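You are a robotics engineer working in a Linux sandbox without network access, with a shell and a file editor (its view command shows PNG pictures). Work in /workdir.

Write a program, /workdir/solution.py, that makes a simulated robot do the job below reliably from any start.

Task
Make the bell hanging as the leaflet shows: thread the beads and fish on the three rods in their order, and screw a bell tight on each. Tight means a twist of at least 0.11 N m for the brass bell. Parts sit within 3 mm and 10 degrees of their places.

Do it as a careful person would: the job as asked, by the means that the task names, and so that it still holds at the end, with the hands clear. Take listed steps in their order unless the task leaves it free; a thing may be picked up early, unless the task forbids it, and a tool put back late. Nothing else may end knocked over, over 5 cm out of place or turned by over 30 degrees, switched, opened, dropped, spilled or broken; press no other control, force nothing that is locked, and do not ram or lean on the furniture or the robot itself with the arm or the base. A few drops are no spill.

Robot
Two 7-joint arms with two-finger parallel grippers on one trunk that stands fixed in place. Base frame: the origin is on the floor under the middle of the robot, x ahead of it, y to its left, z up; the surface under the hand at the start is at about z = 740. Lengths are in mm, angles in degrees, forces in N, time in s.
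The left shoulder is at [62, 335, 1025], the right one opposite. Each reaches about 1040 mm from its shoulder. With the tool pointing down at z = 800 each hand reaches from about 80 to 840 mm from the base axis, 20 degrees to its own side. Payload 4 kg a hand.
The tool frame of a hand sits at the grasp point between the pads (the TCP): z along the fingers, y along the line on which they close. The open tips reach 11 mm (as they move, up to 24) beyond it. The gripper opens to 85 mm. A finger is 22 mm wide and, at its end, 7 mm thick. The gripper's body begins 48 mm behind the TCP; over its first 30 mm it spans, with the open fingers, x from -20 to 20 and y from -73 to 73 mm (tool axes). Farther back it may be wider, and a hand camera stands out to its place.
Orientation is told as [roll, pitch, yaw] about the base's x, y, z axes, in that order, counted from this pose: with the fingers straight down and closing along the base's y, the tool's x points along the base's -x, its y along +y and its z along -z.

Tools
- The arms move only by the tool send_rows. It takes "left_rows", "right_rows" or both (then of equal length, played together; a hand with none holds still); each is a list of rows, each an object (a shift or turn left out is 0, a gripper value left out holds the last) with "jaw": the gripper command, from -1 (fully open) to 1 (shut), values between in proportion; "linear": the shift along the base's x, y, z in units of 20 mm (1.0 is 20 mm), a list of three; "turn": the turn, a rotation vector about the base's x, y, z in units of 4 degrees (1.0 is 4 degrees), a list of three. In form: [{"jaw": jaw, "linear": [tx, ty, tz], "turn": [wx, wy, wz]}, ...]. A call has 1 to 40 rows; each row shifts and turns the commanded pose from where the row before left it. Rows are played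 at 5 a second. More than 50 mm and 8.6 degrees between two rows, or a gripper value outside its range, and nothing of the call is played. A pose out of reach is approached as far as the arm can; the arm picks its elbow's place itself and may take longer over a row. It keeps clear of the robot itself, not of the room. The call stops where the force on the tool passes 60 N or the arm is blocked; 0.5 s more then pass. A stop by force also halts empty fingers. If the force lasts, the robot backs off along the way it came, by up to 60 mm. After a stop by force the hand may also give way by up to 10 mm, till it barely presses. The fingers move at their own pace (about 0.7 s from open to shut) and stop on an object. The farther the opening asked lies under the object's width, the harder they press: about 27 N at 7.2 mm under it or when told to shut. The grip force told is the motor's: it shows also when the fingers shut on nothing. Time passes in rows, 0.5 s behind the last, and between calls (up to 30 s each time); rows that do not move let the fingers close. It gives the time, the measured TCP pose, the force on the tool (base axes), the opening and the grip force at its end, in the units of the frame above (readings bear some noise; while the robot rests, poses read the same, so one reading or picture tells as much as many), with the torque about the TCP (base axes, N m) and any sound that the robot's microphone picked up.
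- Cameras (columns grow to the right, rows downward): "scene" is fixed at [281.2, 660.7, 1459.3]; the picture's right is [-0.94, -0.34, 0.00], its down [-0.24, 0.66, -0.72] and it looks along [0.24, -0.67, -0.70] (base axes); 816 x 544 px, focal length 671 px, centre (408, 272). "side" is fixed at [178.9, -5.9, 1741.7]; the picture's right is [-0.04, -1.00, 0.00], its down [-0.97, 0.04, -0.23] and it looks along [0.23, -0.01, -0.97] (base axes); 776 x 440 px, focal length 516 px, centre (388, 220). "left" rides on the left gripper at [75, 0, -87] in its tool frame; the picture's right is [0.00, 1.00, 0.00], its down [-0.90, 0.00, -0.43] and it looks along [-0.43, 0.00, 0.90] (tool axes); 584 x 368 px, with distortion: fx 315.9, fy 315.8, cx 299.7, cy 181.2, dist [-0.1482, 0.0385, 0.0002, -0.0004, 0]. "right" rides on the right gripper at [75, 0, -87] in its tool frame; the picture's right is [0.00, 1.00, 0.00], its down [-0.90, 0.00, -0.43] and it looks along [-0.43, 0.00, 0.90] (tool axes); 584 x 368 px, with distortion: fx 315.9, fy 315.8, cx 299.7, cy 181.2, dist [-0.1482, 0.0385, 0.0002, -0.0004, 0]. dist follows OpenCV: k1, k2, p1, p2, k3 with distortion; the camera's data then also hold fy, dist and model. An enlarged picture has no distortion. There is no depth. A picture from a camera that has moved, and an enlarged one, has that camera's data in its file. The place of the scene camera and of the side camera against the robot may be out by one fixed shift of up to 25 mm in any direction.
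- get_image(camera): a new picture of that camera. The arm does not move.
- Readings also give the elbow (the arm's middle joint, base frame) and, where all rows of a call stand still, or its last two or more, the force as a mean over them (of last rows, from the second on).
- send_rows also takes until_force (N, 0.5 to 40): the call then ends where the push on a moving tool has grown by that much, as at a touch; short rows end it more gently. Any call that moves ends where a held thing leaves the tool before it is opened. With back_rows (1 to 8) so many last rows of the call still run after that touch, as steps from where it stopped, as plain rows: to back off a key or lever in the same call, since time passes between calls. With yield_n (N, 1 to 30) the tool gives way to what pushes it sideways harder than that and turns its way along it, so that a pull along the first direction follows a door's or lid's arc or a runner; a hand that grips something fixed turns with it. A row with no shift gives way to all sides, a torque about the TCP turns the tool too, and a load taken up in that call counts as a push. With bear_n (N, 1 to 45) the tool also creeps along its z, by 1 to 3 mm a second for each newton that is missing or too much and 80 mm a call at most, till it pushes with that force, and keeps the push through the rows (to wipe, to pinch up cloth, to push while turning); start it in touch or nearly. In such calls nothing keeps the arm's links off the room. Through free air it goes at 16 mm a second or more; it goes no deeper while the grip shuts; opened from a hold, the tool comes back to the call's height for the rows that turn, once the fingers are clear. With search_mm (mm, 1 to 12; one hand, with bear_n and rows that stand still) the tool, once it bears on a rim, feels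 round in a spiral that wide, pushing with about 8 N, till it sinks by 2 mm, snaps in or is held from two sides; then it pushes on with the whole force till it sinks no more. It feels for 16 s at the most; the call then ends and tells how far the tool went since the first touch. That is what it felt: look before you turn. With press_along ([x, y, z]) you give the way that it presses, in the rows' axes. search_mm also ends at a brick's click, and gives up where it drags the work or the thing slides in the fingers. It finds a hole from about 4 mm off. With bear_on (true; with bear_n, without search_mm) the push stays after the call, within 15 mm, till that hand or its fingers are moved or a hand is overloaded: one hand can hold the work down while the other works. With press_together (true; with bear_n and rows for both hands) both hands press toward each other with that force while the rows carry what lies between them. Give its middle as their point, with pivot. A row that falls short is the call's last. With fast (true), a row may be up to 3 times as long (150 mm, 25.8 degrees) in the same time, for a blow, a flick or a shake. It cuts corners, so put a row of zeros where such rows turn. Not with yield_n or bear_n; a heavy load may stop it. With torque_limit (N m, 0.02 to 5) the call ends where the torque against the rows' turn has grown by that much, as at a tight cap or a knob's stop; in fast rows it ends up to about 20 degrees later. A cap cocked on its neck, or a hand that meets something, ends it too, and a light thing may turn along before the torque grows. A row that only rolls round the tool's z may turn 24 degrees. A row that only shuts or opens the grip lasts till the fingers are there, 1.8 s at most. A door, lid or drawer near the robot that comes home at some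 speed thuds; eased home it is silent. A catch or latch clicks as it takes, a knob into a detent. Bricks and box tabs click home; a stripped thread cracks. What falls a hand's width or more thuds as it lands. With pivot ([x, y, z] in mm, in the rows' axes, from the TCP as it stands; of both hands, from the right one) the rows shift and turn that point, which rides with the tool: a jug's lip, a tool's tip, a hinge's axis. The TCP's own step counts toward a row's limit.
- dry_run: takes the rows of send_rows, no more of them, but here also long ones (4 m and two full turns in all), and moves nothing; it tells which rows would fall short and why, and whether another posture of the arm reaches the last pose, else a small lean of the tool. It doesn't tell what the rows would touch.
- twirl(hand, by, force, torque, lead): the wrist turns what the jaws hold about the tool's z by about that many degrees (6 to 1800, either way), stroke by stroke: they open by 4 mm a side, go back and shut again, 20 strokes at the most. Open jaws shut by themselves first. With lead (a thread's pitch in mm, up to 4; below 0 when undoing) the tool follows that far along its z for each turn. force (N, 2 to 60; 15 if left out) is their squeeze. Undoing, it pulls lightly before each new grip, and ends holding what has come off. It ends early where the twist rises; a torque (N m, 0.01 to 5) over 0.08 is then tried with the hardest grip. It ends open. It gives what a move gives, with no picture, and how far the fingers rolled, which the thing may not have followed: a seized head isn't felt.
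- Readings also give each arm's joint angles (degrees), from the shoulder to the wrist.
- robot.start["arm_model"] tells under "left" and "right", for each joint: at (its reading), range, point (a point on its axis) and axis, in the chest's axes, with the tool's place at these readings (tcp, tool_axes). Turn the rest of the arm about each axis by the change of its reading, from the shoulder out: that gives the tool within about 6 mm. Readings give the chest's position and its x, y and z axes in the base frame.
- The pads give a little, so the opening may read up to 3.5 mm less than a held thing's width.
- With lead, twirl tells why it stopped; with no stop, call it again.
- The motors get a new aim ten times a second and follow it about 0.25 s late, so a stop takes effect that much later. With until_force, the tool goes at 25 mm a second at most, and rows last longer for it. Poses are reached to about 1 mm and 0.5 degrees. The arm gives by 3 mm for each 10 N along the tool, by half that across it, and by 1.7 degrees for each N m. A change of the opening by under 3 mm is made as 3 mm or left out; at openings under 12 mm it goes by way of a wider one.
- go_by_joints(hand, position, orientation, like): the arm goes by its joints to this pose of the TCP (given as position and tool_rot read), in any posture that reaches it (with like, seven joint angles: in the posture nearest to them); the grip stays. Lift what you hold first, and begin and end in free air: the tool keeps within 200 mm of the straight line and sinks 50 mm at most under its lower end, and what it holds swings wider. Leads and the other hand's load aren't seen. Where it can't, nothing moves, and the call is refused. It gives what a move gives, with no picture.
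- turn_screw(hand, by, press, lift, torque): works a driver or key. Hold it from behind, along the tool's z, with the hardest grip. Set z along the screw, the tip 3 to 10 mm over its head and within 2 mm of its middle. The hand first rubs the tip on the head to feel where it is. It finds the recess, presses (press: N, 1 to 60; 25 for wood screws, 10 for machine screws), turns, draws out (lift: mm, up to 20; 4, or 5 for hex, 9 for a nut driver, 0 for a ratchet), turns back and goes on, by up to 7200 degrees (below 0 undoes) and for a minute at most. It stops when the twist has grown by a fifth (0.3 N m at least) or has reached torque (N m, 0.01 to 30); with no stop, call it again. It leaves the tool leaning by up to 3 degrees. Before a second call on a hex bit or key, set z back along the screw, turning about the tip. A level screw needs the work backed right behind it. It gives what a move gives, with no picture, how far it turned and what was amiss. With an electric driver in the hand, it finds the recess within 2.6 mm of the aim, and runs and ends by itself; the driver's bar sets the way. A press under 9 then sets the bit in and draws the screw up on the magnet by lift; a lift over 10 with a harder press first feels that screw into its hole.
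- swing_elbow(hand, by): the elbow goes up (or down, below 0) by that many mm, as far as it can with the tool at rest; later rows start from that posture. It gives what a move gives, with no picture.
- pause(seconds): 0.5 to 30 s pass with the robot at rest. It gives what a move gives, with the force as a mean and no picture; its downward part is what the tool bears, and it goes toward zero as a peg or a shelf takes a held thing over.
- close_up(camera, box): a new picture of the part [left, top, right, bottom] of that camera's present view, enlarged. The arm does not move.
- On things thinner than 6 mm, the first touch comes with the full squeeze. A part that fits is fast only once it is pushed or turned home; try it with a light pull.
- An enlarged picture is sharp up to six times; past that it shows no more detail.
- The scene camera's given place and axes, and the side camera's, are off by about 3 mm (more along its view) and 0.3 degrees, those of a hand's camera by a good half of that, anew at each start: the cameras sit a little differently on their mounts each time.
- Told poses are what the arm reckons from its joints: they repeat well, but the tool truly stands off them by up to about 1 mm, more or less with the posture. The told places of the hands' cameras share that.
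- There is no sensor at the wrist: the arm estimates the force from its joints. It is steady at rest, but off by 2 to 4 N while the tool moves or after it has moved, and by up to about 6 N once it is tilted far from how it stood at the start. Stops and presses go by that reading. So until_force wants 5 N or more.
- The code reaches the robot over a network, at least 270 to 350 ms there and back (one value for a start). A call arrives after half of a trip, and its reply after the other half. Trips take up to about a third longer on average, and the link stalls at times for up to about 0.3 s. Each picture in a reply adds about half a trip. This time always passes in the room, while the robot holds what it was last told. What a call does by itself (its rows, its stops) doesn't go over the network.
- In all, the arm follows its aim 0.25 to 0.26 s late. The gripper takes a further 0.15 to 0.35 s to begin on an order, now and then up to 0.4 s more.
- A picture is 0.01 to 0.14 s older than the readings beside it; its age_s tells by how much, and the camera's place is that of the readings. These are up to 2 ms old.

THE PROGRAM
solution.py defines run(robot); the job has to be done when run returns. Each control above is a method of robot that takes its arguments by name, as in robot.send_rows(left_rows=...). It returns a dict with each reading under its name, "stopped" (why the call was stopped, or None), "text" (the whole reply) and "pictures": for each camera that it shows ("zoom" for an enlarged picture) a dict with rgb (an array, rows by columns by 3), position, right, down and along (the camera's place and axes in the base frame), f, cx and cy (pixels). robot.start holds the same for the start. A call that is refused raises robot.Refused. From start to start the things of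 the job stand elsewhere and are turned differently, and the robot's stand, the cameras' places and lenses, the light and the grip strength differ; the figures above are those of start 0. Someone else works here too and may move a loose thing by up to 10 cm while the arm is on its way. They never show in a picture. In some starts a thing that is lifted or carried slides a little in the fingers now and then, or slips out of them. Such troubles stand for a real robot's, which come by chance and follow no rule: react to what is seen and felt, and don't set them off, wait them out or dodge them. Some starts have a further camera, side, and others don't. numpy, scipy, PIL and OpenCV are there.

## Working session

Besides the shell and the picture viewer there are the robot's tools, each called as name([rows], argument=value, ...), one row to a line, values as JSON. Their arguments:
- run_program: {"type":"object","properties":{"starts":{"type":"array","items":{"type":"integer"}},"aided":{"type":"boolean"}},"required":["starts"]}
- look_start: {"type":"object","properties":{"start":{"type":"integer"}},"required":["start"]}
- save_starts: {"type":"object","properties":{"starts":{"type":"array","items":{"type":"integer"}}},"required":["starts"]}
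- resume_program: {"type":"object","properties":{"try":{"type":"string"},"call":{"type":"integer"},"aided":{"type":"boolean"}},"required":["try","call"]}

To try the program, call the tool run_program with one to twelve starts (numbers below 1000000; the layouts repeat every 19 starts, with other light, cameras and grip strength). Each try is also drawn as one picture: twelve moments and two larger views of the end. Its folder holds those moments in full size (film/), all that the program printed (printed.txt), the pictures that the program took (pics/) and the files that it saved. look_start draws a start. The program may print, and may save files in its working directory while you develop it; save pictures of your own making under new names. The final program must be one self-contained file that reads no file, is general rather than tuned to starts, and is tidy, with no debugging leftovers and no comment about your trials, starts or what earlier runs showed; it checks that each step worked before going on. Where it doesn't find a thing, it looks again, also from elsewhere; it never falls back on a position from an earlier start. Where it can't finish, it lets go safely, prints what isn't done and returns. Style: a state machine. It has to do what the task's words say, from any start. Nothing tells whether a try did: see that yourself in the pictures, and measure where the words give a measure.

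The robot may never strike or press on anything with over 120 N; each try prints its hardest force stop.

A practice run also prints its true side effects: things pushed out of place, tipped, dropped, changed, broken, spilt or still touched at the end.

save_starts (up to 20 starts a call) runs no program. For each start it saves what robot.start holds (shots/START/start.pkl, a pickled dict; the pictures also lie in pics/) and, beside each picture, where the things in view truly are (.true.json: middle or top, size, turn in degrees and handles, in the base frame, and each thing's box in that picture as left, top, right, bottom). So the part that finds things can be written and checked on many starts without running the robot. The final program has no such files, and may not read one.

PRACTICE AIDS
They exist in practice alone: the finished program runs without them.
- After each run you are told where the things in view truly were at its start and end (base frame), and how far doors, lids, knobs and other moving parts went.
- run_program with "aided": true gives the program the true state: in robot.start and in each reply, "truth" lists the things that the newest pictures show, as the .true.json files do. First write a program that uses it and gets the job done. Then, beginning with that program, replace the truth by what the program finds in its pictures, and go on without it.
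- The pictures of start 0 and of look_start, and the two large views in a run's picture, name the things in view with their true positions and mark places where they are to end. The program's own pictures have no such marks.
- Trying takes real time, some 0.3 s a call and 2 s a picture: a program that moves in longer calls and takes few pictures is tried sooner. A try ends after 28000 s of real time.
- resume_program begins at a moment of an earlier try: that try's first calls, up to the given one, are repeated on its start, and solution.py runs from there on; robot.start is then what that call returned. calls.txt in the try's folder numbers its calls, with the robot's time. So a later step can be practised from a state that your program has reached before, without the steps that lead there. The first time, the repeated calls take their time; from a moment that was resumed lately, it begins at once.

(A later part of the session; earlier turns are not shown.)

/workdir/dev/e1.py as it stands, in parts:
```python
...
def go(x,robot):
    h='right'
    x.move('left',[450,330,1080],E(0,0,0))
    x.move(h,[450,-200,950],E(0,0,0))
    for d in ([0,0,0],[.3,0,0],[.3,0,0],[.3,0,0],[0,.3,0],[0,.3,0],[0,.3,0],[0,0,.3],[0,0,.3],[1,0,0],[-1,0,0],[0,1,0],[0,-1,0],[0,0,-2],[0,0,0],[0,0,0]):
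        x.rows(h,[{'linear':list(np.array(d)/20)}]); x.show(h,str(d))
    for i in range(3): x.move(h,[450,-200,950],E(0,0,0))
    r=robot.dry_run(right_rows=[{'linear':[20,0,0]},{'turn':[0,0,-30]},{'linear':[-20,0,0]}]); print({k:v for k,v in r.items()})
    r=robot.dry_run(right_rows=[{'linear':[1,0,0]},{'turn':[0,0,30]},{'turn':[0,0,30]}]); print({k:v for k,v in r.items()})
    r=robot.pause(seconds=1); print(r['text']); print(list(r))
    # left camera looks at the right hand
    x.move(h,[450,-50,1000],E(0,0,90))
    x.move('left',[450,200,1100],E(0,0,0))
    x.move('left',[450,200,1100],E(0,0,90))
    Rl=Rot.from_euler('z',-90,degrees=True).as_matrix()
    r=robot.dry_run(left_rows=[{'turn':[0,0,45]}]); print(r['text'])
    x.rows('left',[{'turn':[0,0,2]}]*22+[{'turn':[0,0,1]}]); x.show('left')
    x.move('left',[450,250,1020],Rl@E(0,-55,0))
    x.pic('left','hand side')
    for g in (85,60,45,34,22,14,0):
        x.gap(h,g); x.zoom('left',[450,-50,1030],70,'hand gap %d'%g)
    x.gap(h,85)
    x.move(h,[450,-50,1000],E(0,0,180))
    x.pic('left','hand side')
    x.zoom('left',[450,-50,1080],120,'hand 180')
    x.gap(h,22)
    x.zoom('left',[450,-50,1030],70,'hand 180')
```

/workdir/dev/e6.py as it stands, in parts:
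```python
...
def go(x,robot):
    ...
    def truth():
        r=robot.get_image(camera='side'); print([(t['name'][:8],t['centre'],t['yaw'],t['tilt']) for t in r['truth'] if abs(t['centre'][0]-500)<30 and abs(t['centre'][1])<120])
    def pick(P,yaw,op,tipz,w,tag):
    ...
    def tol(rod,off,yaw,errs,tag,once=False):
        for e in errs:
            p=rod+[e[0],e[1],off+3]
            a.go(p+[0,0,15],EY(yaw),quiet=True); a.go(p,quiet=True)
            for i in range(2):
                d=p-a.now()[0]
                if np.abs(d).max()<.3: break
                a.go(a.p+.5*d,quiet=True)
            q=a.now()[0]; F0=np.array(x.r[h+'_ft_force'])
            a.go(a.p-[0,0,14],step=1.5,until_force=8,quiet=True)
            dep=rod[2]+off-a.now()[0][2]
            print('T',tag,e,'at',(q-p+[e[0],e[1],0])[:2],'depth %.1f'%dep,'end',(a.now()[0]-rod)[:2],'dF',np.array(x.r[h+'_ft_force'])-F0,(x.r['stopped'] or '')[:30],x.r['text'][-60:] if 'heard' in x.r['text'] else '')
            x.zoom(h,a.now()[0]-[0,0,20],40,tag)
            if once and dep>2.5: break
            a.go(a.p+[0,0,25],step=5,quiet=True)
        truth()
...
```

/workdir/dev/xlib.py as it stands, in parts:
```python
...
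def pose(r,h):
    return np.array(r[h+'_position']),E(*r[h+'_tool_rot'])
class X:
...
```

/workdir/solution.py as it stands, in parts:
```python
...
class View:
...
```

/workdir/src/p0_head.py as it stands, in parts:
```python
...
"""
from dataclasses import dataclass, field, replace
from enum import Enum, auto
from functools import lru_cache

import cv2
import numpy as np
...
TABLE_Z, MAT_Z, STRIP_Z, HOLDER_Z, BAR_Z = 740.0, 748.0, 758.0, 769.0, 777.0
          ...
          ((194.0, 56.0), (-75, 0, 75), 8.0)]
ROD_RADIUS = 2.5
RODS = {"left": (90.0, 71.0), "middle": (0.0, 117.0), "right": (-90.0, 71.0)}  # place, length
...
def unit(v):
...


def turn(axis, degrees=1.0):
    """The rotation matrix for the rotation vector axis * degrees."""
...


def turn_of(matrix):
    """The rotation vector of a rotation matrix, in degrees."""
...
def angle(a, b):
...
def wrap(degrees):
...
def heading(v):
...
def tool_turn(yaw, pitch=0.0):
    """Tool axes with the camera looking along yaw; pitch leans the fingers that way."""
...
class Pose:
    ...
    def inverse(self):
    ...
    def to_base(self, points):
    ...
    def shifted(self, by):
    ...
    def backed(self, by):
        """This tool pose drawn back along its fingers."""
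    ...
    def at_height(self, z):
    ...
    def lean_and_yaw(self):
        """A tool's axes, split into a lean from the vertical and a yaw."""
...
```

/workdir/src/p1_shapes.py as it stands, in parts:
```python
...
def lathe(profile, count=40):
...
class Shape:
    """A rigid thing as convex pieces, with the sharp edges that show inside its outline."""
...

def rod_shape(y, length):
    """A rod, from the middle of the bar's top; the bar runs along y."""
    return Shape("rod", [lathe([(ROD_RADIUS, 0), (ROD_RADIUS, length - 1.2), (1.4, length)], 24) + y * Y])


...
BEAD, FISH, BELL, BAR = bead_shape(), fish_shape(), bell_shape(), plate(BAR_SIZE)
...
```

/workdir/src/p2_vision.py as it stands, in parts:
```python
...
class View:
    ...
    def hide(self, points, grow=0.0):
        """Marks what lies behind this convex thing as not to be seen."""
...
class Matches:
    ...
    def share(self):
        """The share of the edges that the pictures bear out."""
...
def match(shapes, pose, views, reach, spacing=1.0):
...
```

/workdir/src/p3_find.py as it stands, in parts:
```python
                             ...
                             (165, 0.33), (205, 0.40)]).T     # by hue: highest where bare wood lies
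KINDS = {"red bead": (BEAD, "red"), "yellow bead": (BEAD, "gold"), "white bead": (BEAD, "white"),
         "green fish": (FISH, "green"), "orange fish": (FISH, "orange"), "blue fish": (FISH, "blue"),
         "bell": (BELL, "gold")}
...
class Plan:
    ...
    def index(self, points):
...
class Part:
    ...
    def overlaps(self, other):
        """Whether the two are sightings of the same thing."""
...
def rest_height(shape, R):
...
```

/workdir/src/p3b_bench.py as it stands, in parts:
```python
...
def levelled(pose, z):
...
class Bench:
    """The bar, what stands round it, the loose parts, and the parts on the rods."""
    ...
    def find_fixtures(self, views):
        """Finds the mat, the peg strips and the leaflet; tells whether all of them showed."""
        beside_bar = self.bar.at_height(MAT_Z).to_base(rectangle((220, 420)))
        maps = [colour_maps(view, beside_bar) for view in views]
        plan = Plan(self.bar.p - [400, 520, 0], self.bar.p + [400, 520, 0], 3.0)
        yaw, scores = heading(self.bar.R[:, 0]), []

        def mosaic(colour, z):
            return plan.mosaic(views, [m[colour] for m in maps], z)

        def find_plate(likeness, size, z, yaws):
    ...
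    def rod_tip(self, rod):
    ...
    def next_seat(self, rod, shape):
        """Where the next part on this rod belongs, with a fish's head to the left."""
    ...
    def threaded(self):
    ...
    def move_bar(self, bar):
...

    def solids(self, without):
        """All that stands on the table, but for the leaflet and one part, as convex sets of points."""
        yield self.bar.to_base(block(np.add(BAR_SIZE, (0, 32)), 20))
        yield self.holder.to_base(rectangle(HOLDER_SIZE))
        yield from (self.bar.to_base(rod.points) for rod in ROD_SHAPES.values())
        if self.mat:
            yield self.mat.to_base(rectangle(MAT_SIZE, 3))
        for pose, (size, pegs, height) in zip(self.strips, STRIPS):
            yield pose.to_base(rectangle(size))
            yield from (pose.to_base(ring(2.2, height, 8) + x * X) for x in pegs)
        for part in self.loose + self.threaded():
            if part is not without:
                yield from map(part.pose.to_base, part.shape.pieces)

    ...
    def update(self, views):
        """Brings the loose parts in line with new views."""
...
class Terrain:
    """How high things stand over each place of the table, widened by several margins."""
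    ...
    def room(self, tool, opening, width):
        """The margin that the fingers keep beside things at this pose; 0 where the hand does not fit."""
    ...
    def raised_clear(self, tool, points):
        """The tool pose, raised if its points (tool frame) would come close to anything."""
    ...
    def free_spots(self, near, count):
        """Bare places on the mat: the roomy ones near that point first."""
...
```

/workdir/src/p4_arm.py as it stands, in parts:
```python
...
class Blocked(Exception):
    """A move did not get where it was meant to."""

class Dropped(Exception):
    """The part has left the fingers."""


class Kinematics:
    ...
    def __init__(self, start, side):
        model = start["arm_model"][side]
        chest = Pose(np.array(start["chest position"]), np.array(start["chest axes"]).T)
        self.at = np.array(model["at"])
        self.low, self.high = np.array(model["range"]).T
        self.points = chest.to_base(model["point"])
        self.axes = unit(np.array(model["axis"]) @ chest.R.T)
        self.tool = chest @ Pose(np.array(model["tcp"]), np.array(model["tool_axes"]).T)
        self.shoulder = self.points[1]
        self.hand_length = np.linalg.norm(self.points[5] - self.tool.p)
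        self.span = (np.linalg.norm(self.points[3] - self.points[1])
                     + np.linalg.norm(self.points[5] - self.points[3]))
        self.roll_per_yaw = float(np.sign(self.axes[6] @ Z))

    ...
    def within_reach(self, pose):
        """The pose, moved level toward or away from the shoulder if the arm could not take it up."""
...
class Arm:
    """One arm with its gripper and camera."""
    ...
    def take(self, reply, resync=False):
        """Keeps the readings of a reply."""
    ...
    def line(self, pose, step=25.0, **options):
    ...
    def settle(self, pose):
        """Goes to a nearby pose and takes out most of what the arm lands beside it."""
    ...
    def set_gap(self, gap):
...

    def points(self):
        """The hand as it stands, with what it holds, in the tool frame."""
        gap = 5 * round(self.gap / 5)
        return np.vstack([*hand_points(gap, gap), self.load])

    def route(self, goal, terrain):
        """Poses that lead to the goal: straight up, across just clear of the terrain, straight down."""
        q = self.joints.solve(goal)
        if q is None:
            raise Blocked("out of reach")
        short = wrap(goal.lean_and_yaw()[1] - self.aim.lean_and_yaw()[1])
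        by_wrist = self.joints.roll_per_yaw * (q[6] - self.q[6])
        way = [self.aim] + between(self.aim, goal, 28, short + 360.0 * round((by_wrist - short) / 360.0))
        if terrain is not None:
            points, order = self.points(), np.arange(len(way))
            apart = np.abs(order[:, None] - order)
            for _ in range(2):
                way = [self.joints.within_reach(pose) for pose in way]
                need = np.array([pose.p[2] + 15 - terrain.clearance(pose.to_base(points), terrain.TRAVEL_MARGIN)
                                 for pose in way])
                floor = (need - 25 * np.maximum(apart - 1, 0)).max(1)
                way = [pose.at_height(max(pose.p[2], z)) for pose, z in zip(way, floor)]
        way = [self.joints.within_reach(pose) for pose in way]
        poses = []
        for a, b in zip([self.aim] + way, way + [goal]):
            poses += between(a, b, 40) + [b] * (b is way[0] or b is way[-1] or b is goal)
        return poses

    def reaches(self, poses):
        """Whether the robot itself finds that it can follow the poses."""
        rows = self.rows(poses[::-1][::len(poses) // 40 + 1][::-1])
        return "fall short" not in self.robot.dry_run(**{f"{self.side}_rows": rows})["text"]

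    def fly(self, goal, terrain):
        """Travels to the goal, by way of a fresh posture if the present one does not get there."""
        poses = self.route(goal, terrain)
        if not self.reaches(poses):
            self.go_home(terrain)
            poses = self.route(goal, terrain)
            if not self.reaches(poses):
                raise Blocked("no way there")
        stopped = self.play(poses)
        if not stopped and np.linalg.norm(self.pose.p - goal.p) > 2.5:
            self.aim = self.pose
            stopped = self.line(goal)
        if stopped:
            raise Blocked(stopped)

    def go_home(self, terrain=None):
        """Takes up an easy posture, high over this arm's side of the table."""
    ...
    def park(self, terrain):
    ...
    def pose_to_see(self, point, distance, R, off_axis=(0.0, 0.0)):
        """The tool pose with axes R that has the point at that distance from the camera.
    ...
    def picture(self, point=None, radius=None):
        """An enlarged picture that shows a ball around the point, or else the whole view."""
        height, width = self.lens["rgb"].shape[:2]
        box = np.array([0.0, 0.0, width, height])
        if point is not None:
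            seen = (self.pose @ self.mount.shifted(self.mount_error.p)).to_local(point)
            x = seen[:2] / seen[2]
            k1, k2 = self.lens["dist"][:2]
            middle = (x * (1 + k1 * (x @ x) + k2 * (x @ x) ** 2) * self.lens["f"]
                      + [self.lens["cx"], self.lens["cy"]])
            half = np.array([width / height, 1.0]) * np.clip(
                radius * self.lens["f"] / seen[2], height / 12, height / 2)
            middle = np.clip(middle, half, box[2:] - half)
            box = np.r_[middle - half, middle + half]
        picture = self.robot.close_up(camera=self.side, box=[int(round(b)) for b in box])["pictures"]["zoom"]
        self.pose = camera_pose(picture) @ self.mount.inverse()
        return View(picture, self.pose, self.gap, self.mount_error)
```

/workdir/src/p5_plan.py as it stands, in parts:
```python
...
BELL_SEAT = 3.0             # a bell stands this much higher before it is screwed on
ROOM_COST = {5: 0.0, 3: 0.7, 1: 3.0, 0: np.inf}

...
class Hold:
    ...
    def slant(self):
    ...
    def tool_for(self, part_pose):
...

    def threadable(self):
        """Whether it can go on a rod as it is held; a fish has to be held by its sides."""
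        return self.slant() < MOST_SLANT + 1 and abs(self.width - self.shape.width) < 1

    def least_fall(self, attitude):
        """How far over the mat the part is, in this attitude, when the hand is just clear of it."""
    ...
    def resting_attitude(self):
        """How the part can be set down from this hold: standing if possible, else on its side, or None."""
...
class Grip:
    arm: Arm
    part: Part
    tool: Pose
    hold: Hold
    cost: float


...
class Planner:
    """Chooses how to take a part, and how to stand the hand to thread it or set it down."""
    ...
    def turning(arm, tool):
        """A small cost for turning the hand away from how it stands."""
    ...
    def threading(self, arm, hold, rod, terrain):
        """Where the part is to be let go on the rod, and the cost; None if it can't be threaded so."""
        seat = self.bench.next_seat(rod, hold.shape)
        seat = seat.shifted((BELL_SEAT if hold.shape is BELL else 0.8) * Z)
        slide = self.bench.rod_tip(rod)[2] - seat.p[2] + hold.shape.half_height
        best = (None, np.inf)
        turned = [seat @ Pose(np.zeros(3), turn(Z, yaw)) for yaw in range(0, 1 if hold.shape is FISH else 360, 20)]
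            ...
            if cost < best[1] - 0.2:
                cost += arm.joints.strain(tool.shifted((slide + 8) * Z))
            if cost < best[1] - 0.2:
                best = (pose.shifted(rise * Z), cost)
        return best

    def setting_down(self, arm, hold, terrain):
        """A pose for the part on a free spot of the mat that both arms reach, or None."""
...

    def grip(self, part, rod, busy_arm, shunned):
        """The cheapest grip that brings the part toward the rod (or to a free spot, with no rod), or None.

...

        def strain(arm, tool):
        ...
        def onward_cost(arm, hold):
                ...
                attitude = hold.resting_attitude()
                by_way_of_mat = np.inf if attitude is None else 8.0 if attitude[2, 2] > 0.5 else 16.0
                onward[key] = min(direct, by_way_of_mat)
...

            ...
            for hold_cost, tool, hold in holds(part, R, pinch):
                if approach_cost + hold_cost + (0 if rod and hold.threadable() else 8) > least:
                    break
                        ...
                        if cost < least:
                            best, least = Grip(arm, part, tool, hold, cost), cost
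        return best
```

```bash
cd /workdir && python - <<'E'
s=open('src/p4_arm.py').read()
s=s.replace('''class Dropped(Exception):''','''class OutOfReach(Blocked):
    """The arm has no way to a pose."""


class Dropped(Exception):''')
s=s.replace('raise Blocked("out of reach")','raise OutOfReach("no posture there")').replace('raise Blocked("no way there")','raise OutOfReach("no way there")')
open('src/p4_arm.py','w').write(s)

s=open('src/p5_plan.py').read()
s=s.replace('''    def threadable(self):''','''    def hover(self, part_pose, tip):
        """The tool pose from which the camera sees the part and, just below and beside it, a rod's tip."""
        tool = self.tool_for(part_pose.at_height(tip[2] + self.shape.half_height + 12))
        overhang = (self.shape.points @ self.held.R[0]).max()
        return tool.shifted(-(overhang + 13) * unit(tool.R[:, 0] * [1, 1, 0]))

    def threadable(self):''')
s=s.replace('''        slide = self.bench.rod_tip(rod)[2] - seat.p[2] + hold.shape.half_height
''','''        tip = self.bench.rod_tip(rod)
        slide = tip[2] - seat.p[2] + hold.shape.half_height
''')
s=s.replace('''                cost += arm.joints.strain(tool.shifted((slide + 8) * Z))
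''','''                cost += arm.joints.strain(tool.shifted((slide + 8) * Z))
            if cost < best[1] - 0.2:
                cost += arm.joints.strain(hold.hover(pose, tip)) / 2
''')
old=s[s.index("    def setting_down("):s.index("    def grip(")]
new='''    def setting_down(self, arm, kind, hold, rod, terrain):
        """A pose for the part on a free spot of the mat, from where it can be taken on toward the rod, or None."""
        attitude = hold.resting_attitude()
        if attitude is None:
            return None
        fall, options = hold.least_fall(attitude), []
        for rank, spot in enumerate(terrain.free_spots(np.array([420.0, 0.0, MAT_Z]), 8)):
            for yaw in range(0, 360, 30):
                pose = Pose(spot + (rest_height(hold.shape, attitude) + fall) * Z, turn(Z, yaw) @ attitude)
                tool = hold.tool_for(pose)
                cost = 0.5 * rank + self.turning(arm, tool) + ROOM_COST[terrain.room(tool, hold.opening, hold.width)]
                if np.isfinite(cost):
                    options.append((cost + max(arm.joints.strain(tool), arm.joints.strain(tool.shifted(60 * Z))), pose))
        poses = [pose for cost, pose in sorted(options, key=lambda option: option[0]) if np.isfinite(cost)]
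        for pose in poses[:24:3] if rod else ():
            onward = self.grip(Part(kind, pose.shifted(-fall * Z)), rod, arm, [])
            if onward and onward.cost < (RELAY_COST if attitude[2, 2] > 0.5 else 2 * RELAY_COST + 3):
                return pose
        return poses[0] if poses else None

'''
s=s.replace(old,new)
s=s.replace("ROOM_COST = {5","RELAY_COST = 9.0            # of setting a part down and taking it anew\nROOM_COST = {5")
s=s.replace("np.inf if attitude is None else 8.0 if attitude[2, 2] > 0.5 else 16.0","np.inf if attitude is None else RELAY_COST * (1 if attitude[2, 2] > 0.5 else 2)")
s=s.replace("(0 if rod and hold.threadable() else 8)","(0 if rod and hold.threadable() else RELAY_COST)")
open('src/p5_plan.py','w').write(s)

s=open('src/p0_head.py').read()
s=s.replace("from dataclasses","from collections import Counter\nfrom dataclasses").replace("from functools import lru_cache\n","from functools import lru_cache\nfrom itertools import product\n")
open('src/p0_head.py','w').write(s)
E
cat > src/p6_job.py <<'E'
# ---------------------------------------------------------------- the job

STEPS = [("red bead", "left"), ("yellow bead", "middle"), ("red bead", "right"),
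         ("green fish", "left"), ("orange fish", "middle"), ("green fish", "right"),
         ("yellow bead", "left"), ("white bead", "middle"), ("yellow bead", "right"),
         ("blue fish", "middle"), ("red bead", "middle"),
         ("bell", "left"), ("bell", "right"), ("bell", "middle")]
OVERVIEWS = [(380, 40, 5), (450, 150, 15), (330, -60, -5), (450, 0, 25)]       # x, y, pitch
SURVEYS = [[(-150, -100), (60, -100), (60, -300), (-150, -300), (-150, 100), (60, 100), (60, 300), (-150, 300)],
           [(-260, 0), (-50, 0), (150, 0), (150, 220), (100, 440), (-100, 440), (-50, 220), (-260, 220),
            (-260, -220), (-50, -220), (-100, -440), (100, -440), (150, -220)]]  # from the bar's middle
LOOKS = [(0, -8), (0, 5), (30, -8), (180, -8), (0, 20), (30, 5), (-30, 15), (0, 35)]    # yaw, pitch
TIGHT = 0.25                # N m
MOST_VISITS = 12            # of one state within one step


class State(Enum):
    READY = auto()
    FIND_BAR = auto()
    CALIBRATE = auto()
    SURVEY = auto()
    CHOOSE = auto()
    SEARCH = auto()
    LOOK = auto()
    GRASP = auto()
    SET_DOWN = auto()
    AIM = auto()
    THREAD = auto()
    CHECK = auto()
    TIGHTEN = auto()
    NEXT = auto()
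    RECOVER = auto()
    FINISH = auto()
    DONE = auto()


class Job:
    """The state machine: each state is the method of its name, and returns the state that follows."""

    def __init__(self, robot):
        self.robot = robot
        self.arms = [Arm(robot, side) for side in ("left", "right")]
        self.arm = self.arms[0]
        self.todo, self.visits = list(STEPS), Counter()
        self.bench, self.planner = None, None
        self.grip, self.hold, self.shunned = None, None, []
        self.tip, self.release, self.lost_at = None, None, None

    @property
    def kind(self):
        return self.todo[0][0]

    @property
    def rod(self):
        return self.todo[0][1]

    def run(self):
        state = State.READY
        while state is not State.DONE:
            self.visits[state] += 1
            if self.visits[state] > MOST_VISITS:
                state = State.FINISH
            try:
                state = getattr(self, state.name.lower())()
            except Dropped:
                state = self.after_drop()
            except (Blocked, self.robot.Refused):
                state = State.DONE if state is State.FINISH else State.RECOVER
        for kind, rod in self.todo:
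            print(f"Not done: the {kind} on the {rod} rod.")

    # ------------------------------------------------------------ helpers

    def terrain(self, without=None):
        return Terrain(self.bench, without) if self.bench else None

    def use(self, arm):
        """Makes this the working arm, with the other one out of its way."""
        if arm is not self.arm:
            self.arm.park(self.terrain())
            self.arm = arm
        return arm

    def visit(self, arm, poses):
        """Takes the arm to the first of the poses that it reaches; tells whether there was one."""
        terrain = self.terrain()
        for pose in poses:
            pose = terrain.raised_clear(pose, arm.points())
            if np.isfinite(arm.joints.strain(pose)):
                try:
                    self.use(arm).fly(pose, terrain)
                    return True
                except OutOfReach:
                    continue
        return False

    def views_over(self, places, turned=0.0):
        """Pictures from above of the places on the table, as far as an arm gets there."""
        views = []
        for place in places:
            point = np.r_[place[:2], MAT_Z]
            for arm in sorted(self.arms, key=lambda arm: -arm.sign * point[1] - 60 * (arm is self.arm)):
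                if self.visit(arm, (arm.pose_to_see(point, 350, tool_turn((yaw + more) * arm.sign, pitch), (0, -11))
                                    for more in (turned, 0) for yaw, pitch in LOOKS)):
                    views.append(arm.picture(point, 150))
                    break
        return views

    def let_go(self):
        """Opens the hand and lifts it clear."""
        arm, opening = self.arm, self.hold.opening
        self.hold, arm.load = None, np.zeros((0, 3))
        arm.set_gap(opening)
        arm.line(arm.joints.within_reach(arm.aim.shifted(15 * Z)), 8)

    def measure_hold(self, view):
        """Finds in the view how the part sits in the hand; tells whether it showed."""
        def fitted(held, doubt):
            return Part(self.grip.part.kind, view.tool @ held).fitted([view], doubt, axes=view.tool.R)

        if self.arm.gap < self.hold.width - 6:
            raise Dropped
        held = self.hold.held
        part = fitted(held, (1.5, 0.8, 1.5, 1, 8, 1))
        if part.share < 0.55:
            slid = (Pose(held.p + [x, 0, z], turn(Y, tilt) @ held.R)
                    for x, z, tilt in product((-5, 0, 5), (0, 4, 8), (-20, 0, 20)))
            part = max(part, *(fitted(pose, (3, 0.8, 3, 2, 12, 2)) for pose in slid), key=lambda part: part.merit)
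        self.hold = replace(self.hold, held=view.tool.inverse() @ part.pose)
        self.arm.load = self.hold.held.to_base(part.shape.points)
        view.hide(part.points(), 1.5)
        return part.share > 0.3

    def after_drop(self):
        self.hold, self.arm.load = None, np.zeros((0, 3))
        self.lost_at = self.arm.pose.p
        self.arm.aim = self.arm.pose
        over_rod = np.linalg.norm((self.lost_at - self.bench.rod_tip(self.rod))[:2]) < 30
        return State.CHECK if over_rod else State.SEARCH

    # ------------------------------------------------------------ states: getting to know the table

    def ready(self):
        for arm in self.arms:
            arm.go_home()
            arm.park(None)
        return State.FIND_BAR

    def find_bar(self):
        x, y, pitch = OVERVIEWS[(self.visits[State.FIND_BAR] - 1) % len(OVERVIEWS)]
        arm = self.use(self.arms[0])
        arm.fly(Pose(np.array([x, y, 1110.0]), tool_turn(0, pitch)), self.terrain())
        bar = find_bar(arm.picture())
        if bar is None:
            return State.FIND_BAR
        self.bench = Bench(bar)
        self.planner = Planner(self.bench, self.arms)
        return State.CALIBRATE

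    def calibrate(self):
        for arm in self.arms:
            point, views = self.bench.bar.p + 20 * Z, []
            for yaw, distance in ((10, 360), (100, 290), (190, 360), (280, 290), (10, 250)):
                if self.visit(arm, (arm.pose_to_see(point, distance, tool_turn(yaw * arm.sign, pitch), (0, -8))
                                    for pitch in (0, -15, 15, -30, 30))):
                    views.append(arm.picture(point, 105))
            if len(views) < 2:
                return State.FIND_BAR
            bar, arm.mount_error, share = calibrate(self.bench.bar, views)
            if share < 0.3:
                return State.FIND_BAR
            self.bench.bar = levelled(bar, BAR_Z)
        return State.SURVEY

    def survey(self):
        middle = self.bench.bar.p
        views = self.views_over([middle[:2] + offset for offset in SURVEYS[0]], 60 * (self.visits[State.SURVEY] - 1))
        if self.visit(self.arm, [Pose(np.array([middle[0] - back, middle[1], 1050.0]), tool_turn(0, 28))
                                 for back in (30, 80, 130)]):
            views.append(self.arm.picture())
        if not self.bench.find_fixtures(views):
            return State.SURVEY
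        self.bench.update(views[:-1])
        return State.CHOOSE

    def search(self):
        """Looks for a part that has gone: round where it was lost, then over the whole table."""
        self.arm.set_gap(85)
        if self.lost_at is not None:
            places, self.lost_at = [self.lost_at], None
        else:
            places = [self.bench.bar.p[:2] + offset for offset in SURVEYS[self.visits[State.SEARCH] % 2]]
        for place in places:
            self.bench.update(self.views_over([place], 70 * (self.visits[State.SEARCH] // 2 % 4)))
            if self.count(self.kind) >= sum(kind == self.kind for kind, _ in self.todo):
                break
        return State.CHOOSE

    def count(self, kind):
        return sum(part.kind == kind for part in self.bench.loose)

    # ------------------------------------------------------------ states: taking a part

    def choose(self):
        """Picks the part to take next: one for the rod, or else a neighbour that is in its way."""
        parts = sorted((part for part in self.bench.loose if part.kind == self.kind),
                       key=lambda part: (part.failures, np.linalg.norm(part.pose.p - self.bench.rod_tip(self.rod))))
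        if not parts:
            return State.SEARCH
        grips = []
        for part in parts:
            grips += filter(None, [self.planner.grip(part, self.rod, self.arm, self.shunned)])
            if grips and grips[-1].cost < 4:
                break
        neighbours = [other for other in self.bench.loose for part in parts
                      if other is not part and np.linalg.norm(other.pose.p - part.pose.p) < 80]
        if not grips:
            grips += filter(None, (self.planner.grip(part, None, self.arm, self.shunned) for part in neighbours))
        if not grips:
            self.shunned, self.lost_at = [], parts[0].pose.p
            return State.SEARCH
        self.grip = min(grips, key=lambda grip: grip.cost + 6 * grip.part.failures)
        return State.LOOK

    def look(self):
        """Measures the part and its surroundings from two places, and plans the grip anew."""
        arm, part, tool = self.use(self.grip.arm), self.grip.part, self.grip.tool
        point, yaw, views = part.pose.p, tool.lean_and_yaw()[1], []
        arm.set_gap(85)
        turns = [tool_turn(yaw), tool.R, *(tool_turn(other * arm.sign, pitch) for other, pitch in LOOKS)]
        if self.visit(arm, (arm.pose_to_see(point, 260, R, (14, -16)) for R in turns)):
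            views += [arm.picture(point, 115), arm.picture(point, 42)]
        if self.visit(arm, (tool.backed(back) for back in (76, 55))):
            views.append(arm.picture(point, 42))
        self.bench.update(views)
        part = next((other for other in self.bench.loose if other.kind == part.kind and other.overlaps(part)), None)
        if part is None:
            self.lost_at = point
            return State.SEARCH
        self.grip = self.planner.grip(part, self.grip.rod, arm, self.shunned)
        return State.GRASP if self.grip else State.CHOOSE

    def grasp(self):
        arm, part, hold = self.use(self.grip.arm), self.grip.part, self.grip.hold
        self.shunned.append((arm, self.grip.tool))
        arm.set_gap(hold.opening)
        arm.fly(self.grip.tool.backed(35), self.terrain())
        seen = part.fitted([arm.picture(part.pose.p, 42)], (2, 2, 0.5, 2, 2, 3))
        if seen.share < 0.3 or np.linalg.norm(seen.pose.p - part.pose.p) > 3:
            part.failures += 1
            return State.LOOK
        tool = self.grip.tool.shifted(0.7 * (seen.pose.p - part.pose.p) * [1, 1, 0])
        arm.line(tool.backed(30))
        arm.line(tool, 4, until_force=10)
        if np.linalg.norm(arm.pose.p - tool.p) < 3.5:
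            arm.set_gap(0)
        if not -4.5 < arm.gap - hold.width < 3:
            part.failures += 1
            arm.set_gap(hold.opening)
            arm.line(tool.backed(35), 10)
            return State.LOOK
        self.shunned.pop()
        self.bench.loose.remove(part)
        self.hold, arm.load = hold, hold.held.to_base(hold.shape.points)
        arm.line(arm.aim.shifted(12 * Z), 6)
        return State.AIM if self.grip.rod else State.SET_DOWN

    def set_down(self):
        """Stands the part on a free spot of the mat, to take it in another way or with the other arm."""
        arm, kind, terrain = self.arm, self.grip.part.kind, self.terrain()
        self.measure_hold(arm.picture(arm.pose.to_base(self.hold.held.p), 42))
        pose = self.planner.setting_down(arm, kind, self.hold, self.grip.rod, terrain)
        if pose is None:
            self.hold = self.grip.hold
            pose = self.grip.tool.shifted(Z) @ self.hold.held
        tool = self.hold.tool_for(pose)
        arm.fly(tool.shifted(15 * Z), terrain)
        arm.line(tool, 2, until_force=7)
        self.bench.loose.append(Part(kind, pose, failures=self.grip.part.failures))
        self.let_go()
        return State.CHOOSE

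    # ------------------------------------------------------------ states: putting it on its rod

    def aim(self):
        """Holds the part beside the rod's tip and measures both in one picture."""
        arm, terrain = self.arm, self.terrain()
        pose = self.planner.threading(arm, self.hold, self.rod, terrain)[0] if self.hold.threadable() else None
        tip = self.bench.rod_tip(self.rod)
        if pose is None or not self.visit(arm, [self.hold.hover(pose, tip)]):
            return State.SET_DOWN
        view = arm.picture((arm.pose.to_base(self.hold.held.p) + tip) / 2, 48)
        if not self.measure_hold(view):
            return State.SET_DOWN
        self.tip = self.bench.sight_rod(self.rod, view)
        if self.tip is None:
            return State.AIM
        self.release = self.planner.threading(arm, self.hold, self.rod, self.terrain())[0]
        return State.THREAD if self.release and self.hold.threadable() else State.SET_DOWN

    def thread(self):
        arm, hold = self.arm, self.hold
        touching = hold.tool_for(Pose(self.tip + hold.shape.half_height * Z, self.release.R))
        way = self.bench.rod_tip(self.rod)[2] + hold.shape.half_height - self.release.p[2]
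        arm.line(arm.joints.within_reach(touching.at_height(arm.aim.p[2])), 15)
        arm.settle(touching.shifted(4 * Z))
        end = arm.aim.at_height(touching.p[2] - way - 1.0 * (hold.shape is BELL))
        stopped = arm.line(end.at_height(max(end.p[2], touching.p[2] - 8)), 1.5, until_force=8)
        if stopped and touching.p[2] - arm.pose.p[2] < (2.5 if hold.shape is BELL else 4.5):
            arm.line(arm.aim.at_height(touching.p[2] + 8), 4)
            return State.AIM
        if not stopped and hold.shape is not BELL:
            arm.line(end, 4, until_force=10)
        self.let_go()
        return State.CHECK

    def check(self):
        """Looks whether the part sits at its place on the rod."""
        arm, shape = self.arm, KINDS[self.kind][0]
        seat = self.bench.next_seat(self.rod, shape).shifted(BELL_SEAT * Z * (shape is BELL))
        self.bench.stacks[self.rod].append(Part(self.kind, seat))
        yaw = arm.pose.lean_and_yaw()[1]
        turns = [arm.aim.R, tool_turn(yaw), *(tool_turn(other * arm.sign, pitch) for other, pitch in LOOKS)]
        arm.line(arm.joints.within_reach(arm.aim.at_height(max(arm.aim.p[2], self.bench.rod_tip(self.rod)[2] + 30))))
        self.visit(arm, (arm.pose_to_see(seat.p, 190, R, (0, -3)) for R in turns))
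        view = arm.picture(seat.p, 45)
        part = self.bench.stacks[self.rod].pop().fitted([view], (1, 1, 2, 2, 2, 15))
        if part.share < 0.3:
            self.lost_at = seat.p
            return State.SEARCH
        self.bench.stacks[self.rod].append(Part(self.kind, seat))
        return State.TIGHTEN if shape is BELL else State.NEXT

    def tighten(self):
        bell = self.bench.stacks[self.rod][-1]
        arm, tool = self.planner.twirling(bell, self.arm)
        self.use(arm).set_gap(BELL.width + 12)
        arm.fly(tool.backed(25), self.terrain())
        arm.settle(tool.backed(12))
        if arm.line(arm.aim.backed(-12), 3, until_force=8):
            return State.TIGHTEN
        for _ in range(6):
            stopped = arm.twirl(720, TIGHT)
            if stopped:
                break
        arm.set_gap(BELL.width + 12)
        arm.line(arm.joints.within_reach(arm.aim.shifted(30 * Z)), 8)
        return State.NEXT if stopped and "torque asked for" in stopped else State.TIGHTEN

    def next(self):
        self.todo.pop(0)
        self.visits.clear()
        self.shunned = []
        return State.CHOOSE if self.todo else State.FINISH

    # ------------------------------------------------------------ states: mishaps and the end

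    def recover(self):
        """Backs off after a move that failed, and takes the step up again."""
        arm = self.arm
        arm.aim = arm.pose
        arm.line(arm.joints.within_reach(arm.aim.shifted(40 * Z)), 10)
        if self.bench is None or self.bench.leaflet is None:
            return State.READY
        if self.hold:
            return State.AIM if self.grip.rod else State.SET_DOWN
        return State.CHOOSE

    def finish(self):
        if self.hold:
            self.visits.clear()
            self.grip.rod = None
            self.set_down()
        self.arm.park(self.terrain())
        return State.DONE


def run(robot):
    Job(robot).run()
E
python - <<'E'
s=open('/workdir/src/p5_plan.py').read()
s=s.replace("    part: Part\n    tool: Pose\n","    part: Part\n    rod: str                 # None for a part that is only to be moved out of the way\n    tool: Pose\n")
s=s.replace("Grip(arm, part, tool, hold, cost)","Grip(arm, part, rod, tool, hold, cost)")
s=s.replace('''    def grip(self, part''','''    def twirling(self, bell, busy_arm):
        """The arm and the tool pose for turning a bell: upright, or leaning the least that brings it in reach."""
        for lean, arm in product(np.arange(0, 6, 0.5), sorted(self.arms, key=lambda arm: arm is not busy_arm)):
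            outward = unit((bell.pose.p - arm.joints.shoulder) * [1, 1, 0])
            R = turn(np.cross(outward, Z), lean) @ tool_turn(90 * arm.sign)
            tool = Pose(bell.pose.p + 9 * Z, R).backed(13)
            if np.isfinite(arm.joints.strain(tool.backed(25))):
                return arm, tool
        raise OutOfReach("no arm gets over the bell")

    def grip(self, part''')
open('/workdir/src/p5_plan.py','w').write(s)
s=open('/workdir/src/p4_arm.py').read()
s=s.replace('''    def points(self):
        """The hand''','''    def twirl(self, degrees, torque):
        return self.take(self.robot.twirl(hand=self.side, by=degrees, lead=THREAD_PITCH, torque=torque), resync=True)

    def points(self):
        """The hand''')
open('/workdir/src/p4_arm.py','w').write(s)
s=open('/workdir/src/p0_head.py').read()
s=s.replace("ROD_RADIUS = 2.5","ROD_RADIUS, THREAD_PITCH = 2.5, 0.8")
open('/workdir/src/p0_head.py','w').write(s)
s=open('/workdir/src/p1_shapes.py').read()
s=s.replace('''def rod_shape(y, length):
    """A rod, from the middle of the bar's top; the bar runs along y."""
    return Shape("rod", [lathe([(ROD_RADIUS, 0), (ROD_RADIUS, length - 1.2), (1.4, length)], 24) + y * Y])''',
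'''def rod_shape(y, length, start=0.0):
    """A rod, from the middle of the bar's top; the bar runs along y."""
    return Shape("rod", [lathe([(ROD_RADIUS, start), (ROD_RADIUS, length - 1.2), (1.4, length)], 24) + y * Y])''')
open('/workdir/src/p1_shapes.py','w').write(s)
s=open('/workdir/src/p3b_bench.py').read()
s=s.replace('''    def solids(self, without):''','''    def sight_rod(self, rod, view):
        """Where the rod's tip is by this close view, or None if it isn't near its place. The bar follows it."""
        filled = sum(2 * part.shape.half_height for part in self.stacks[rod])
        bare = rod_shape(*RODS[rod], filled)
        on_bar = [Shape("part", [(self.bar.inverse() @ part.pose).to_base(piece) for piece in part.shape.pieces])
                  for part in self.stacks[rod][-1:]]
        work = Shape("work", [piece for shape in [bare, *on_bar] for piece in shape.pieces])
        bar, _ = fit([BAR, work], self.bar, [view], (3, 3, 0.7, 0.2, 0.2, 1.5), reach=4)
        bar, found = fit([bare], bar, [view], (0.7, 0.7, 0.3, 0.1, 0.1, 0.1), reach=1.5, spacing=0.5)
        if found.share() < 0.3:
            return None
        self.move_bar(levelled(bar, BAR_Z))
        return bar.to_base([0, *RODS[rod]])

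    def solids(self, without):''')
s=s.replace("        beside_bar = self.bar.at_height","        self.holder = self.bar.at_height(HOLDER_Z)\n        beside_bar = self.bar.at_height")
open('/workdir/src/p3b_bench.py','w').write(s)
E
cat > dev/wrap.py <<'E'


# ======== dev wrapper
import pickle, time, traceback
np.set_printoptions(precision=1, suppress=True, linewidth=250)
LOGF = None
RECORD = []
CTX = {"state": "", "job": None, "truth": None, "t": 0, "indent": ""}
def log(*a):
    print(*a, file=LOGF, flush=True)
class Spy:
    def __init__(s, robot): s.r = robot; s.start = robot.start; s.Refused = robot.Refused; s.n = 0
    def __getattr__(s, name):
        f = getattr(s.r, name)
        def g(**k):
            s.n += 1
            try: r = f(**k)
            except s.Refused as e:
                log("    REFUSED", name, str(e)[:200]); raise
            CTX["t"] = r.get("t", CTX["t"]); CTX["n"] = s.n
            if "truth" in r and name in ("close_up", "get_image"): CTX["truth"] = r["truth"]
            if name == "dry_run":
                if "fall short" in r["text"]: log("    dry:", r["text"][:200].replace("\n", " "))
            elif r.get("stopped") or "heard" in r["text"] or name == "twirl":
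                side = "left" if "left_rows" in k or k.get("hand") == "left" else "right"
                log("    stop", name, f"#{s.n}", str(r.get("stopped"))[:110], np.array(r[side + "_position"]), np.array(r[side + "_ft_force"]),
                    {a: r[a] for a in r if a in ("fingers rolled", "strokes", "sound", "heard")}, r["text"][r["text"].find("heard") - 10:][:80] if "heard" in r["text"] else "")
            return r
        return g
_vi = View.__init__
def _vinit(s, picture, tool, gap, err):
    _vi(s, picture, tool, gap, err)
    j = CTX["job"]
    d = {k: picture[k] for k in ("f", "cx", "cy", "position", "right", "down", "along")}
    d.update(rgb=cv2.imencode(".jpg", picture["rgb"], [cv2.IMWRITE_JPEG_QUALITY, 97, cv2.IMWRITE_JPEG_SAMPLING_FACTOR, cv2.IMWRITE_JPEG_SAMPLING_FACTOR_444])[1].tobytes(),
             tool_p=tool.p, tool_R=tool.R, gap=gap, err=(err.p, err.R), tag=CTX["state"], truth=CTX["truth"], n=CTX.get("n"), fits=[], side=j.arm.side, step=14 - len(j.todo),
             held=(j.hold.held.p, j.hold.held.R, j.hold.width) if j.hold else None, kind=j.grip.part.kind if j.grip else None,
             bar=(j.bench.bar.p, j.bench.bar.R) if j.bench else None)
    s.rec = d; s.idx = len(RECORD); RECORD.append(d)
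View.__init__ = _vinit
def nearest_truth(kind, p):
    T = [t for t in CTX["truth"] or [] if t["name"].split()[-1] == kind.split()[-1]]
    if not T: return ""
    t = min(T, key=lambda t: np.linalg.norm(np.array(t["centre"]) - p))
    return f"| true d={p - np.array(t['centre'])} yaw {t['yaw']} tilt {t['tilt']}"
def mid(part): return part.pose.to_base([5.75, 0, 0]) if part.shape is FISH else part.pose.p
def tell(part): return f"{part.kind} {mid(part)} tilt {part.tilt():.0f} yaw {heading(part.pose.R[:, 0]):.0f} sh {part.share:.2f}"
_pf = Part.fitted
def _fitted(s, views, doubt, **o):
    r = _pf(s, views, doubt, **o)
    if CTX["state"] in ("grasp", "check", "straighten", "inspect") and len(views) == 1:
        views[0].rec["fits"].append((r.kind, r.pose.p, r.pose.R))
        log(f"    fit v{views[0].idx}", tell(r), "moved", r.pose.p - s.pose.p, nearest_truth(r.kind, mid(r)))
    return r
Part.fitted = _fitted
_mh = Job.measure_hold
def _measure_hold(s, view):
    old = s.hold.held; clear = view.clear.copy()
    r = _mh(s, view)
    new = s.hold.held; part = Part(s.grip.part.kind, view.tool @ new)
    after, view.clear = view.clear, clear
    part.share = match([part.shape], part.pose, [view], 0.6).share(); view.clear = after
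    view.rec["fits"].append((part.kind, part.pose.p, part.pose.R))
    log(f"    hold v{view.idx} gap {s.arm.gap} held", new.p, "d", new.p - old.p, "dturn", turn_of(new.R @ old.R.T), f"slant {s.hold.slant():.0f} sh {part.share:.2f}", nearest_truth(part.kind, mid(part)))
    return r
Job.measure_hold = _measure_hold
_sr = Bench.sight_rod
def _sight_rod(s, rod, view):
    old = s.rod_tip(rod); r = _sr(s, rod, view)
    view.rec["tip"] = r
    log("    rod", rod, r, "d", None if r is None else r - old)
    return r
Bench.sight_rod = _sight_rod
_cal = calibrate
def calibrate(bar, views):
    r = _cal(bar, views); log("    cal", len(views), r[0].p, f"{heading(r[0].R[:, 0]):.1f}", r[1].p, turn_of(r[1].R), f"{r[2]:.2f}"); return r
def wrap_state(name):
    f = getattr(Job, name)
    def g(s):
        CTX["state"] = name; t0 = time.process_time()
        log(f"{name.upper()} #{CTX.get('n', 0)} t={CTX['t']:.0f}", s.todo[0] if s.todo and name in ("choose", "search") else "")
        try: r = f(s)
        except Exception as e:
            log("    EXC", type(e).__name__, e); raise
        if name in ("choose", "look") and s.grip and r.name in ("LOOK", "GRASP"):
            G = s.grip
            log("   ", tell(G.part), nearest_truth(G.part.kind, mid(G.part)) if name == "look" else "", f"-> {G.arm.side} {G.rod} cost {G.cost:.1f} lean {angle(G.tool.R[:, 2], -Z):.0f} yaw {G.tool.lean_and_yaw()[1]:.0f} slant {G.hold.slant():.0f} w {G.hold.width:.0f}+{G.hold.opening - G.hold.width:.0f} cpu {time.process_time() - t0:.1f}")
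        if name in ("survey", "search"): log("    loose", len(s.bench.loose), [(p.kind[:3] + p.kind[-4:], *p.pose.p.round().astype(int).tolist(), round(float(p.share), 2)) for p in s.bench.loose] if len(s.bench.loose) + len(s.bench.threaded()) != 14 else "")
        if r is not None and r.name not in EXPECT.get(name, (r.name,)): log("    !!", name, "->", r.name); ODD.append(f"{14 - len(s.todo)}:{name}>{r.name.lower()}")
        return r
    setattr(Job, name, g)
ODD = []
EXPECT = dict(find_bar=["CALIBRATE"], calibrate=["SURVEY"], survey=["CHOOSE"], choose=["LOOK"], look=["GRASP"], grasp=["AIM"], aim=["THREAD"], thread=["CHECK"], check=["NEXT", "TIGHTEN"], tighten=["NEXT"], recover=[], search=[], inspect=["FINISH"])
for _s in State:
    if _s.name != "DONE": wrap_state(_s.name.lower())
def run(robot):
    global LOGF
    LOGF = open("log.txt", "w")
    spy = Spy(robot); job = CTX["job"] = Job(spy)
    try: job.run()
    except Exception:
        log(traceback.format_exc()); print(traceback.format_exc()[-600:])
    finally:
        log("END", CTX["t"]); print(f"t={CTX['t']:.0f}", " ".join(ODD)[:400])
        pickle.dump(RECORD, open("log.pkl", "wb"))
E
cat > dev/build.sh <<'E'
#!/bin/bash
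# build.sh [dev]: concatenates src into solution.py
cd /workdir
python - "$1" <<'P'
import sys,glob
files=sorted(glob.glob('src/p*.py'))
s="\n\n\n".join(open(f).read().strip("\n") for f in files)+"\n"
if sys.argv[1]=='dev': s+=open('dev/wrap.py').read()
open('solution.py','w').write(s)
compile(s,'solution.py','exec')
print(files,len(s.splitlines()),'lines')
P
E
chmod +x dev/build.sh; dev/build.sh dev; python -c "import pyflakes" 2>&1; python -c "
import solution"
```

```text
['src/p0_head.py', 'src/p1_shapes.py', 'src/p2_vision.py', 'src/p3_find.py', 'src/p3b_bench.py', 'src/p4_arm.py', 'src/p5_plan.py', 'src/p6_job.py'] 1901 lines
Traceback (most recent call last):
  File "<string>", line 1, in <module>
    import pyflakes
ModuleNotFoundError: No module named 'pyflakes'
```

run_program(starts=[0], aided=true)

```text
start 0: the program ran to its end; ended at 1485 s after 781 calls; force stops 0; side effects: none; picture: runs/012_start0/film.png
truly, at the start (base frame, mm): red barrel bead middle [353.0, -147.0, 756.0], turned -17.0 degrees; green fish middle [466.0, 285.0, 762.0], turned -152.0 degrees; yellow barrel bead middle [554.0, 112.0, 756.0], turned 0.0 degrees; yellow barrel bead middle [406.0, -217.0, 756.0], turned 138.0 degrees; orange fish middle [532.0, 342.0, 762.0], turned -52.0 degrees; white barrel bead middle [485.0, -190.0, 756.0], turned -90.0 degrees; blue fish middle [619.0, -42.0, 762.0], turned -36.0 degrees; red barrel bead middle [527.0, 272.0, 756.0], turned -75.0 degrees; red barrel bead middle [308.0, -305.0, 756.0], turned -56.0 degrees; green fish middle [359.0, 12.0, 762.0], turned -27.0 degrees; yellow barrel bead middle [616.0, 142.0, 756.0], turned 62.0 degrees; brass bell middle [401.0, -147.0, 768.0], turned 86.0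 degrees; brass bell middle [483.0, -239.0, 768.0], turned 32.0 degrees; brass bell middle [330.0, -209.0, 768.0], turned 36.0 degrees; bell peg strip middle [465.0, -280.0, 757.0], turned -90.0 degrees; hanging bar middle [500.0, 10.0, 825.0], turned -90.0 degrees
truly, at the end (base frame, mm): red barrel bead middle [501.0, -70.0, 785.0], turned -10.0 degrees; green fish middle [501.0, -75.0, 808.0], turned -89.0 degrees; yellow barrel bead middle [500.0, 20.0, 785.0], turned 7.0 degrees; yellow barrel bead middle [501.0, -70.0, 831.0], turned 117.0 degrees; orange fish middle [500.0, 14.0, 808.0], turned -89.0 degrees; white barrel bead middle [500.0, 19.0, 831.0], turned -89.0 degrees; blue fish middle [500.0, 15.0, 854.0], turned -88.0 degrees; red barrel bead middle [500.0, 110.0, 785.0], turned -62.0 degrees; red barrel bead middle [500.0, 20.0, 877.0], turned -57.0 degrees; green fish middle [499.0, 104.0, 808.0], turned -90.0 degrees; yellow barrel bead middle [499.0, 110.0, 831.0], turned 78.0 degrees; brass bell middle [499.0, 110.0, 860.0], turned 63.0 degrees; brass bell middle [380.0, 3.0, 768.0], turned 62.0 degrees; brass bell middle [330.0, -209.0, 768.0], turned 36.0 degrees; bell peg strip middle [465.0, -280.0, 757.0], turned -90.0 degrees; fish peg strip middle [465.0, 210.0, 763.0], turned -90.0 degrees
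Not done: the bell on the right rod.
Not done: the bell on the middle rod.
t=1485 4:search>choose 4:aim>set_down 4:aim>set_down 4:aim>set_down 4:aim>set_down 4:aim>set_down 4:aim>set_down 4:search>choose 4:aim>set_down 4:search>choose 4:thread>aim 4:thread>aim 4:thread>aim 12:thread>aim 12:thread>aim 12:thread>aim 12:thread>aim 12:thread>aim 12:thread>aim 12:thread>aim 12:thread>aim 12:thread>aim 12:thread>aim 12:thread>aim 12:thread>aim
```

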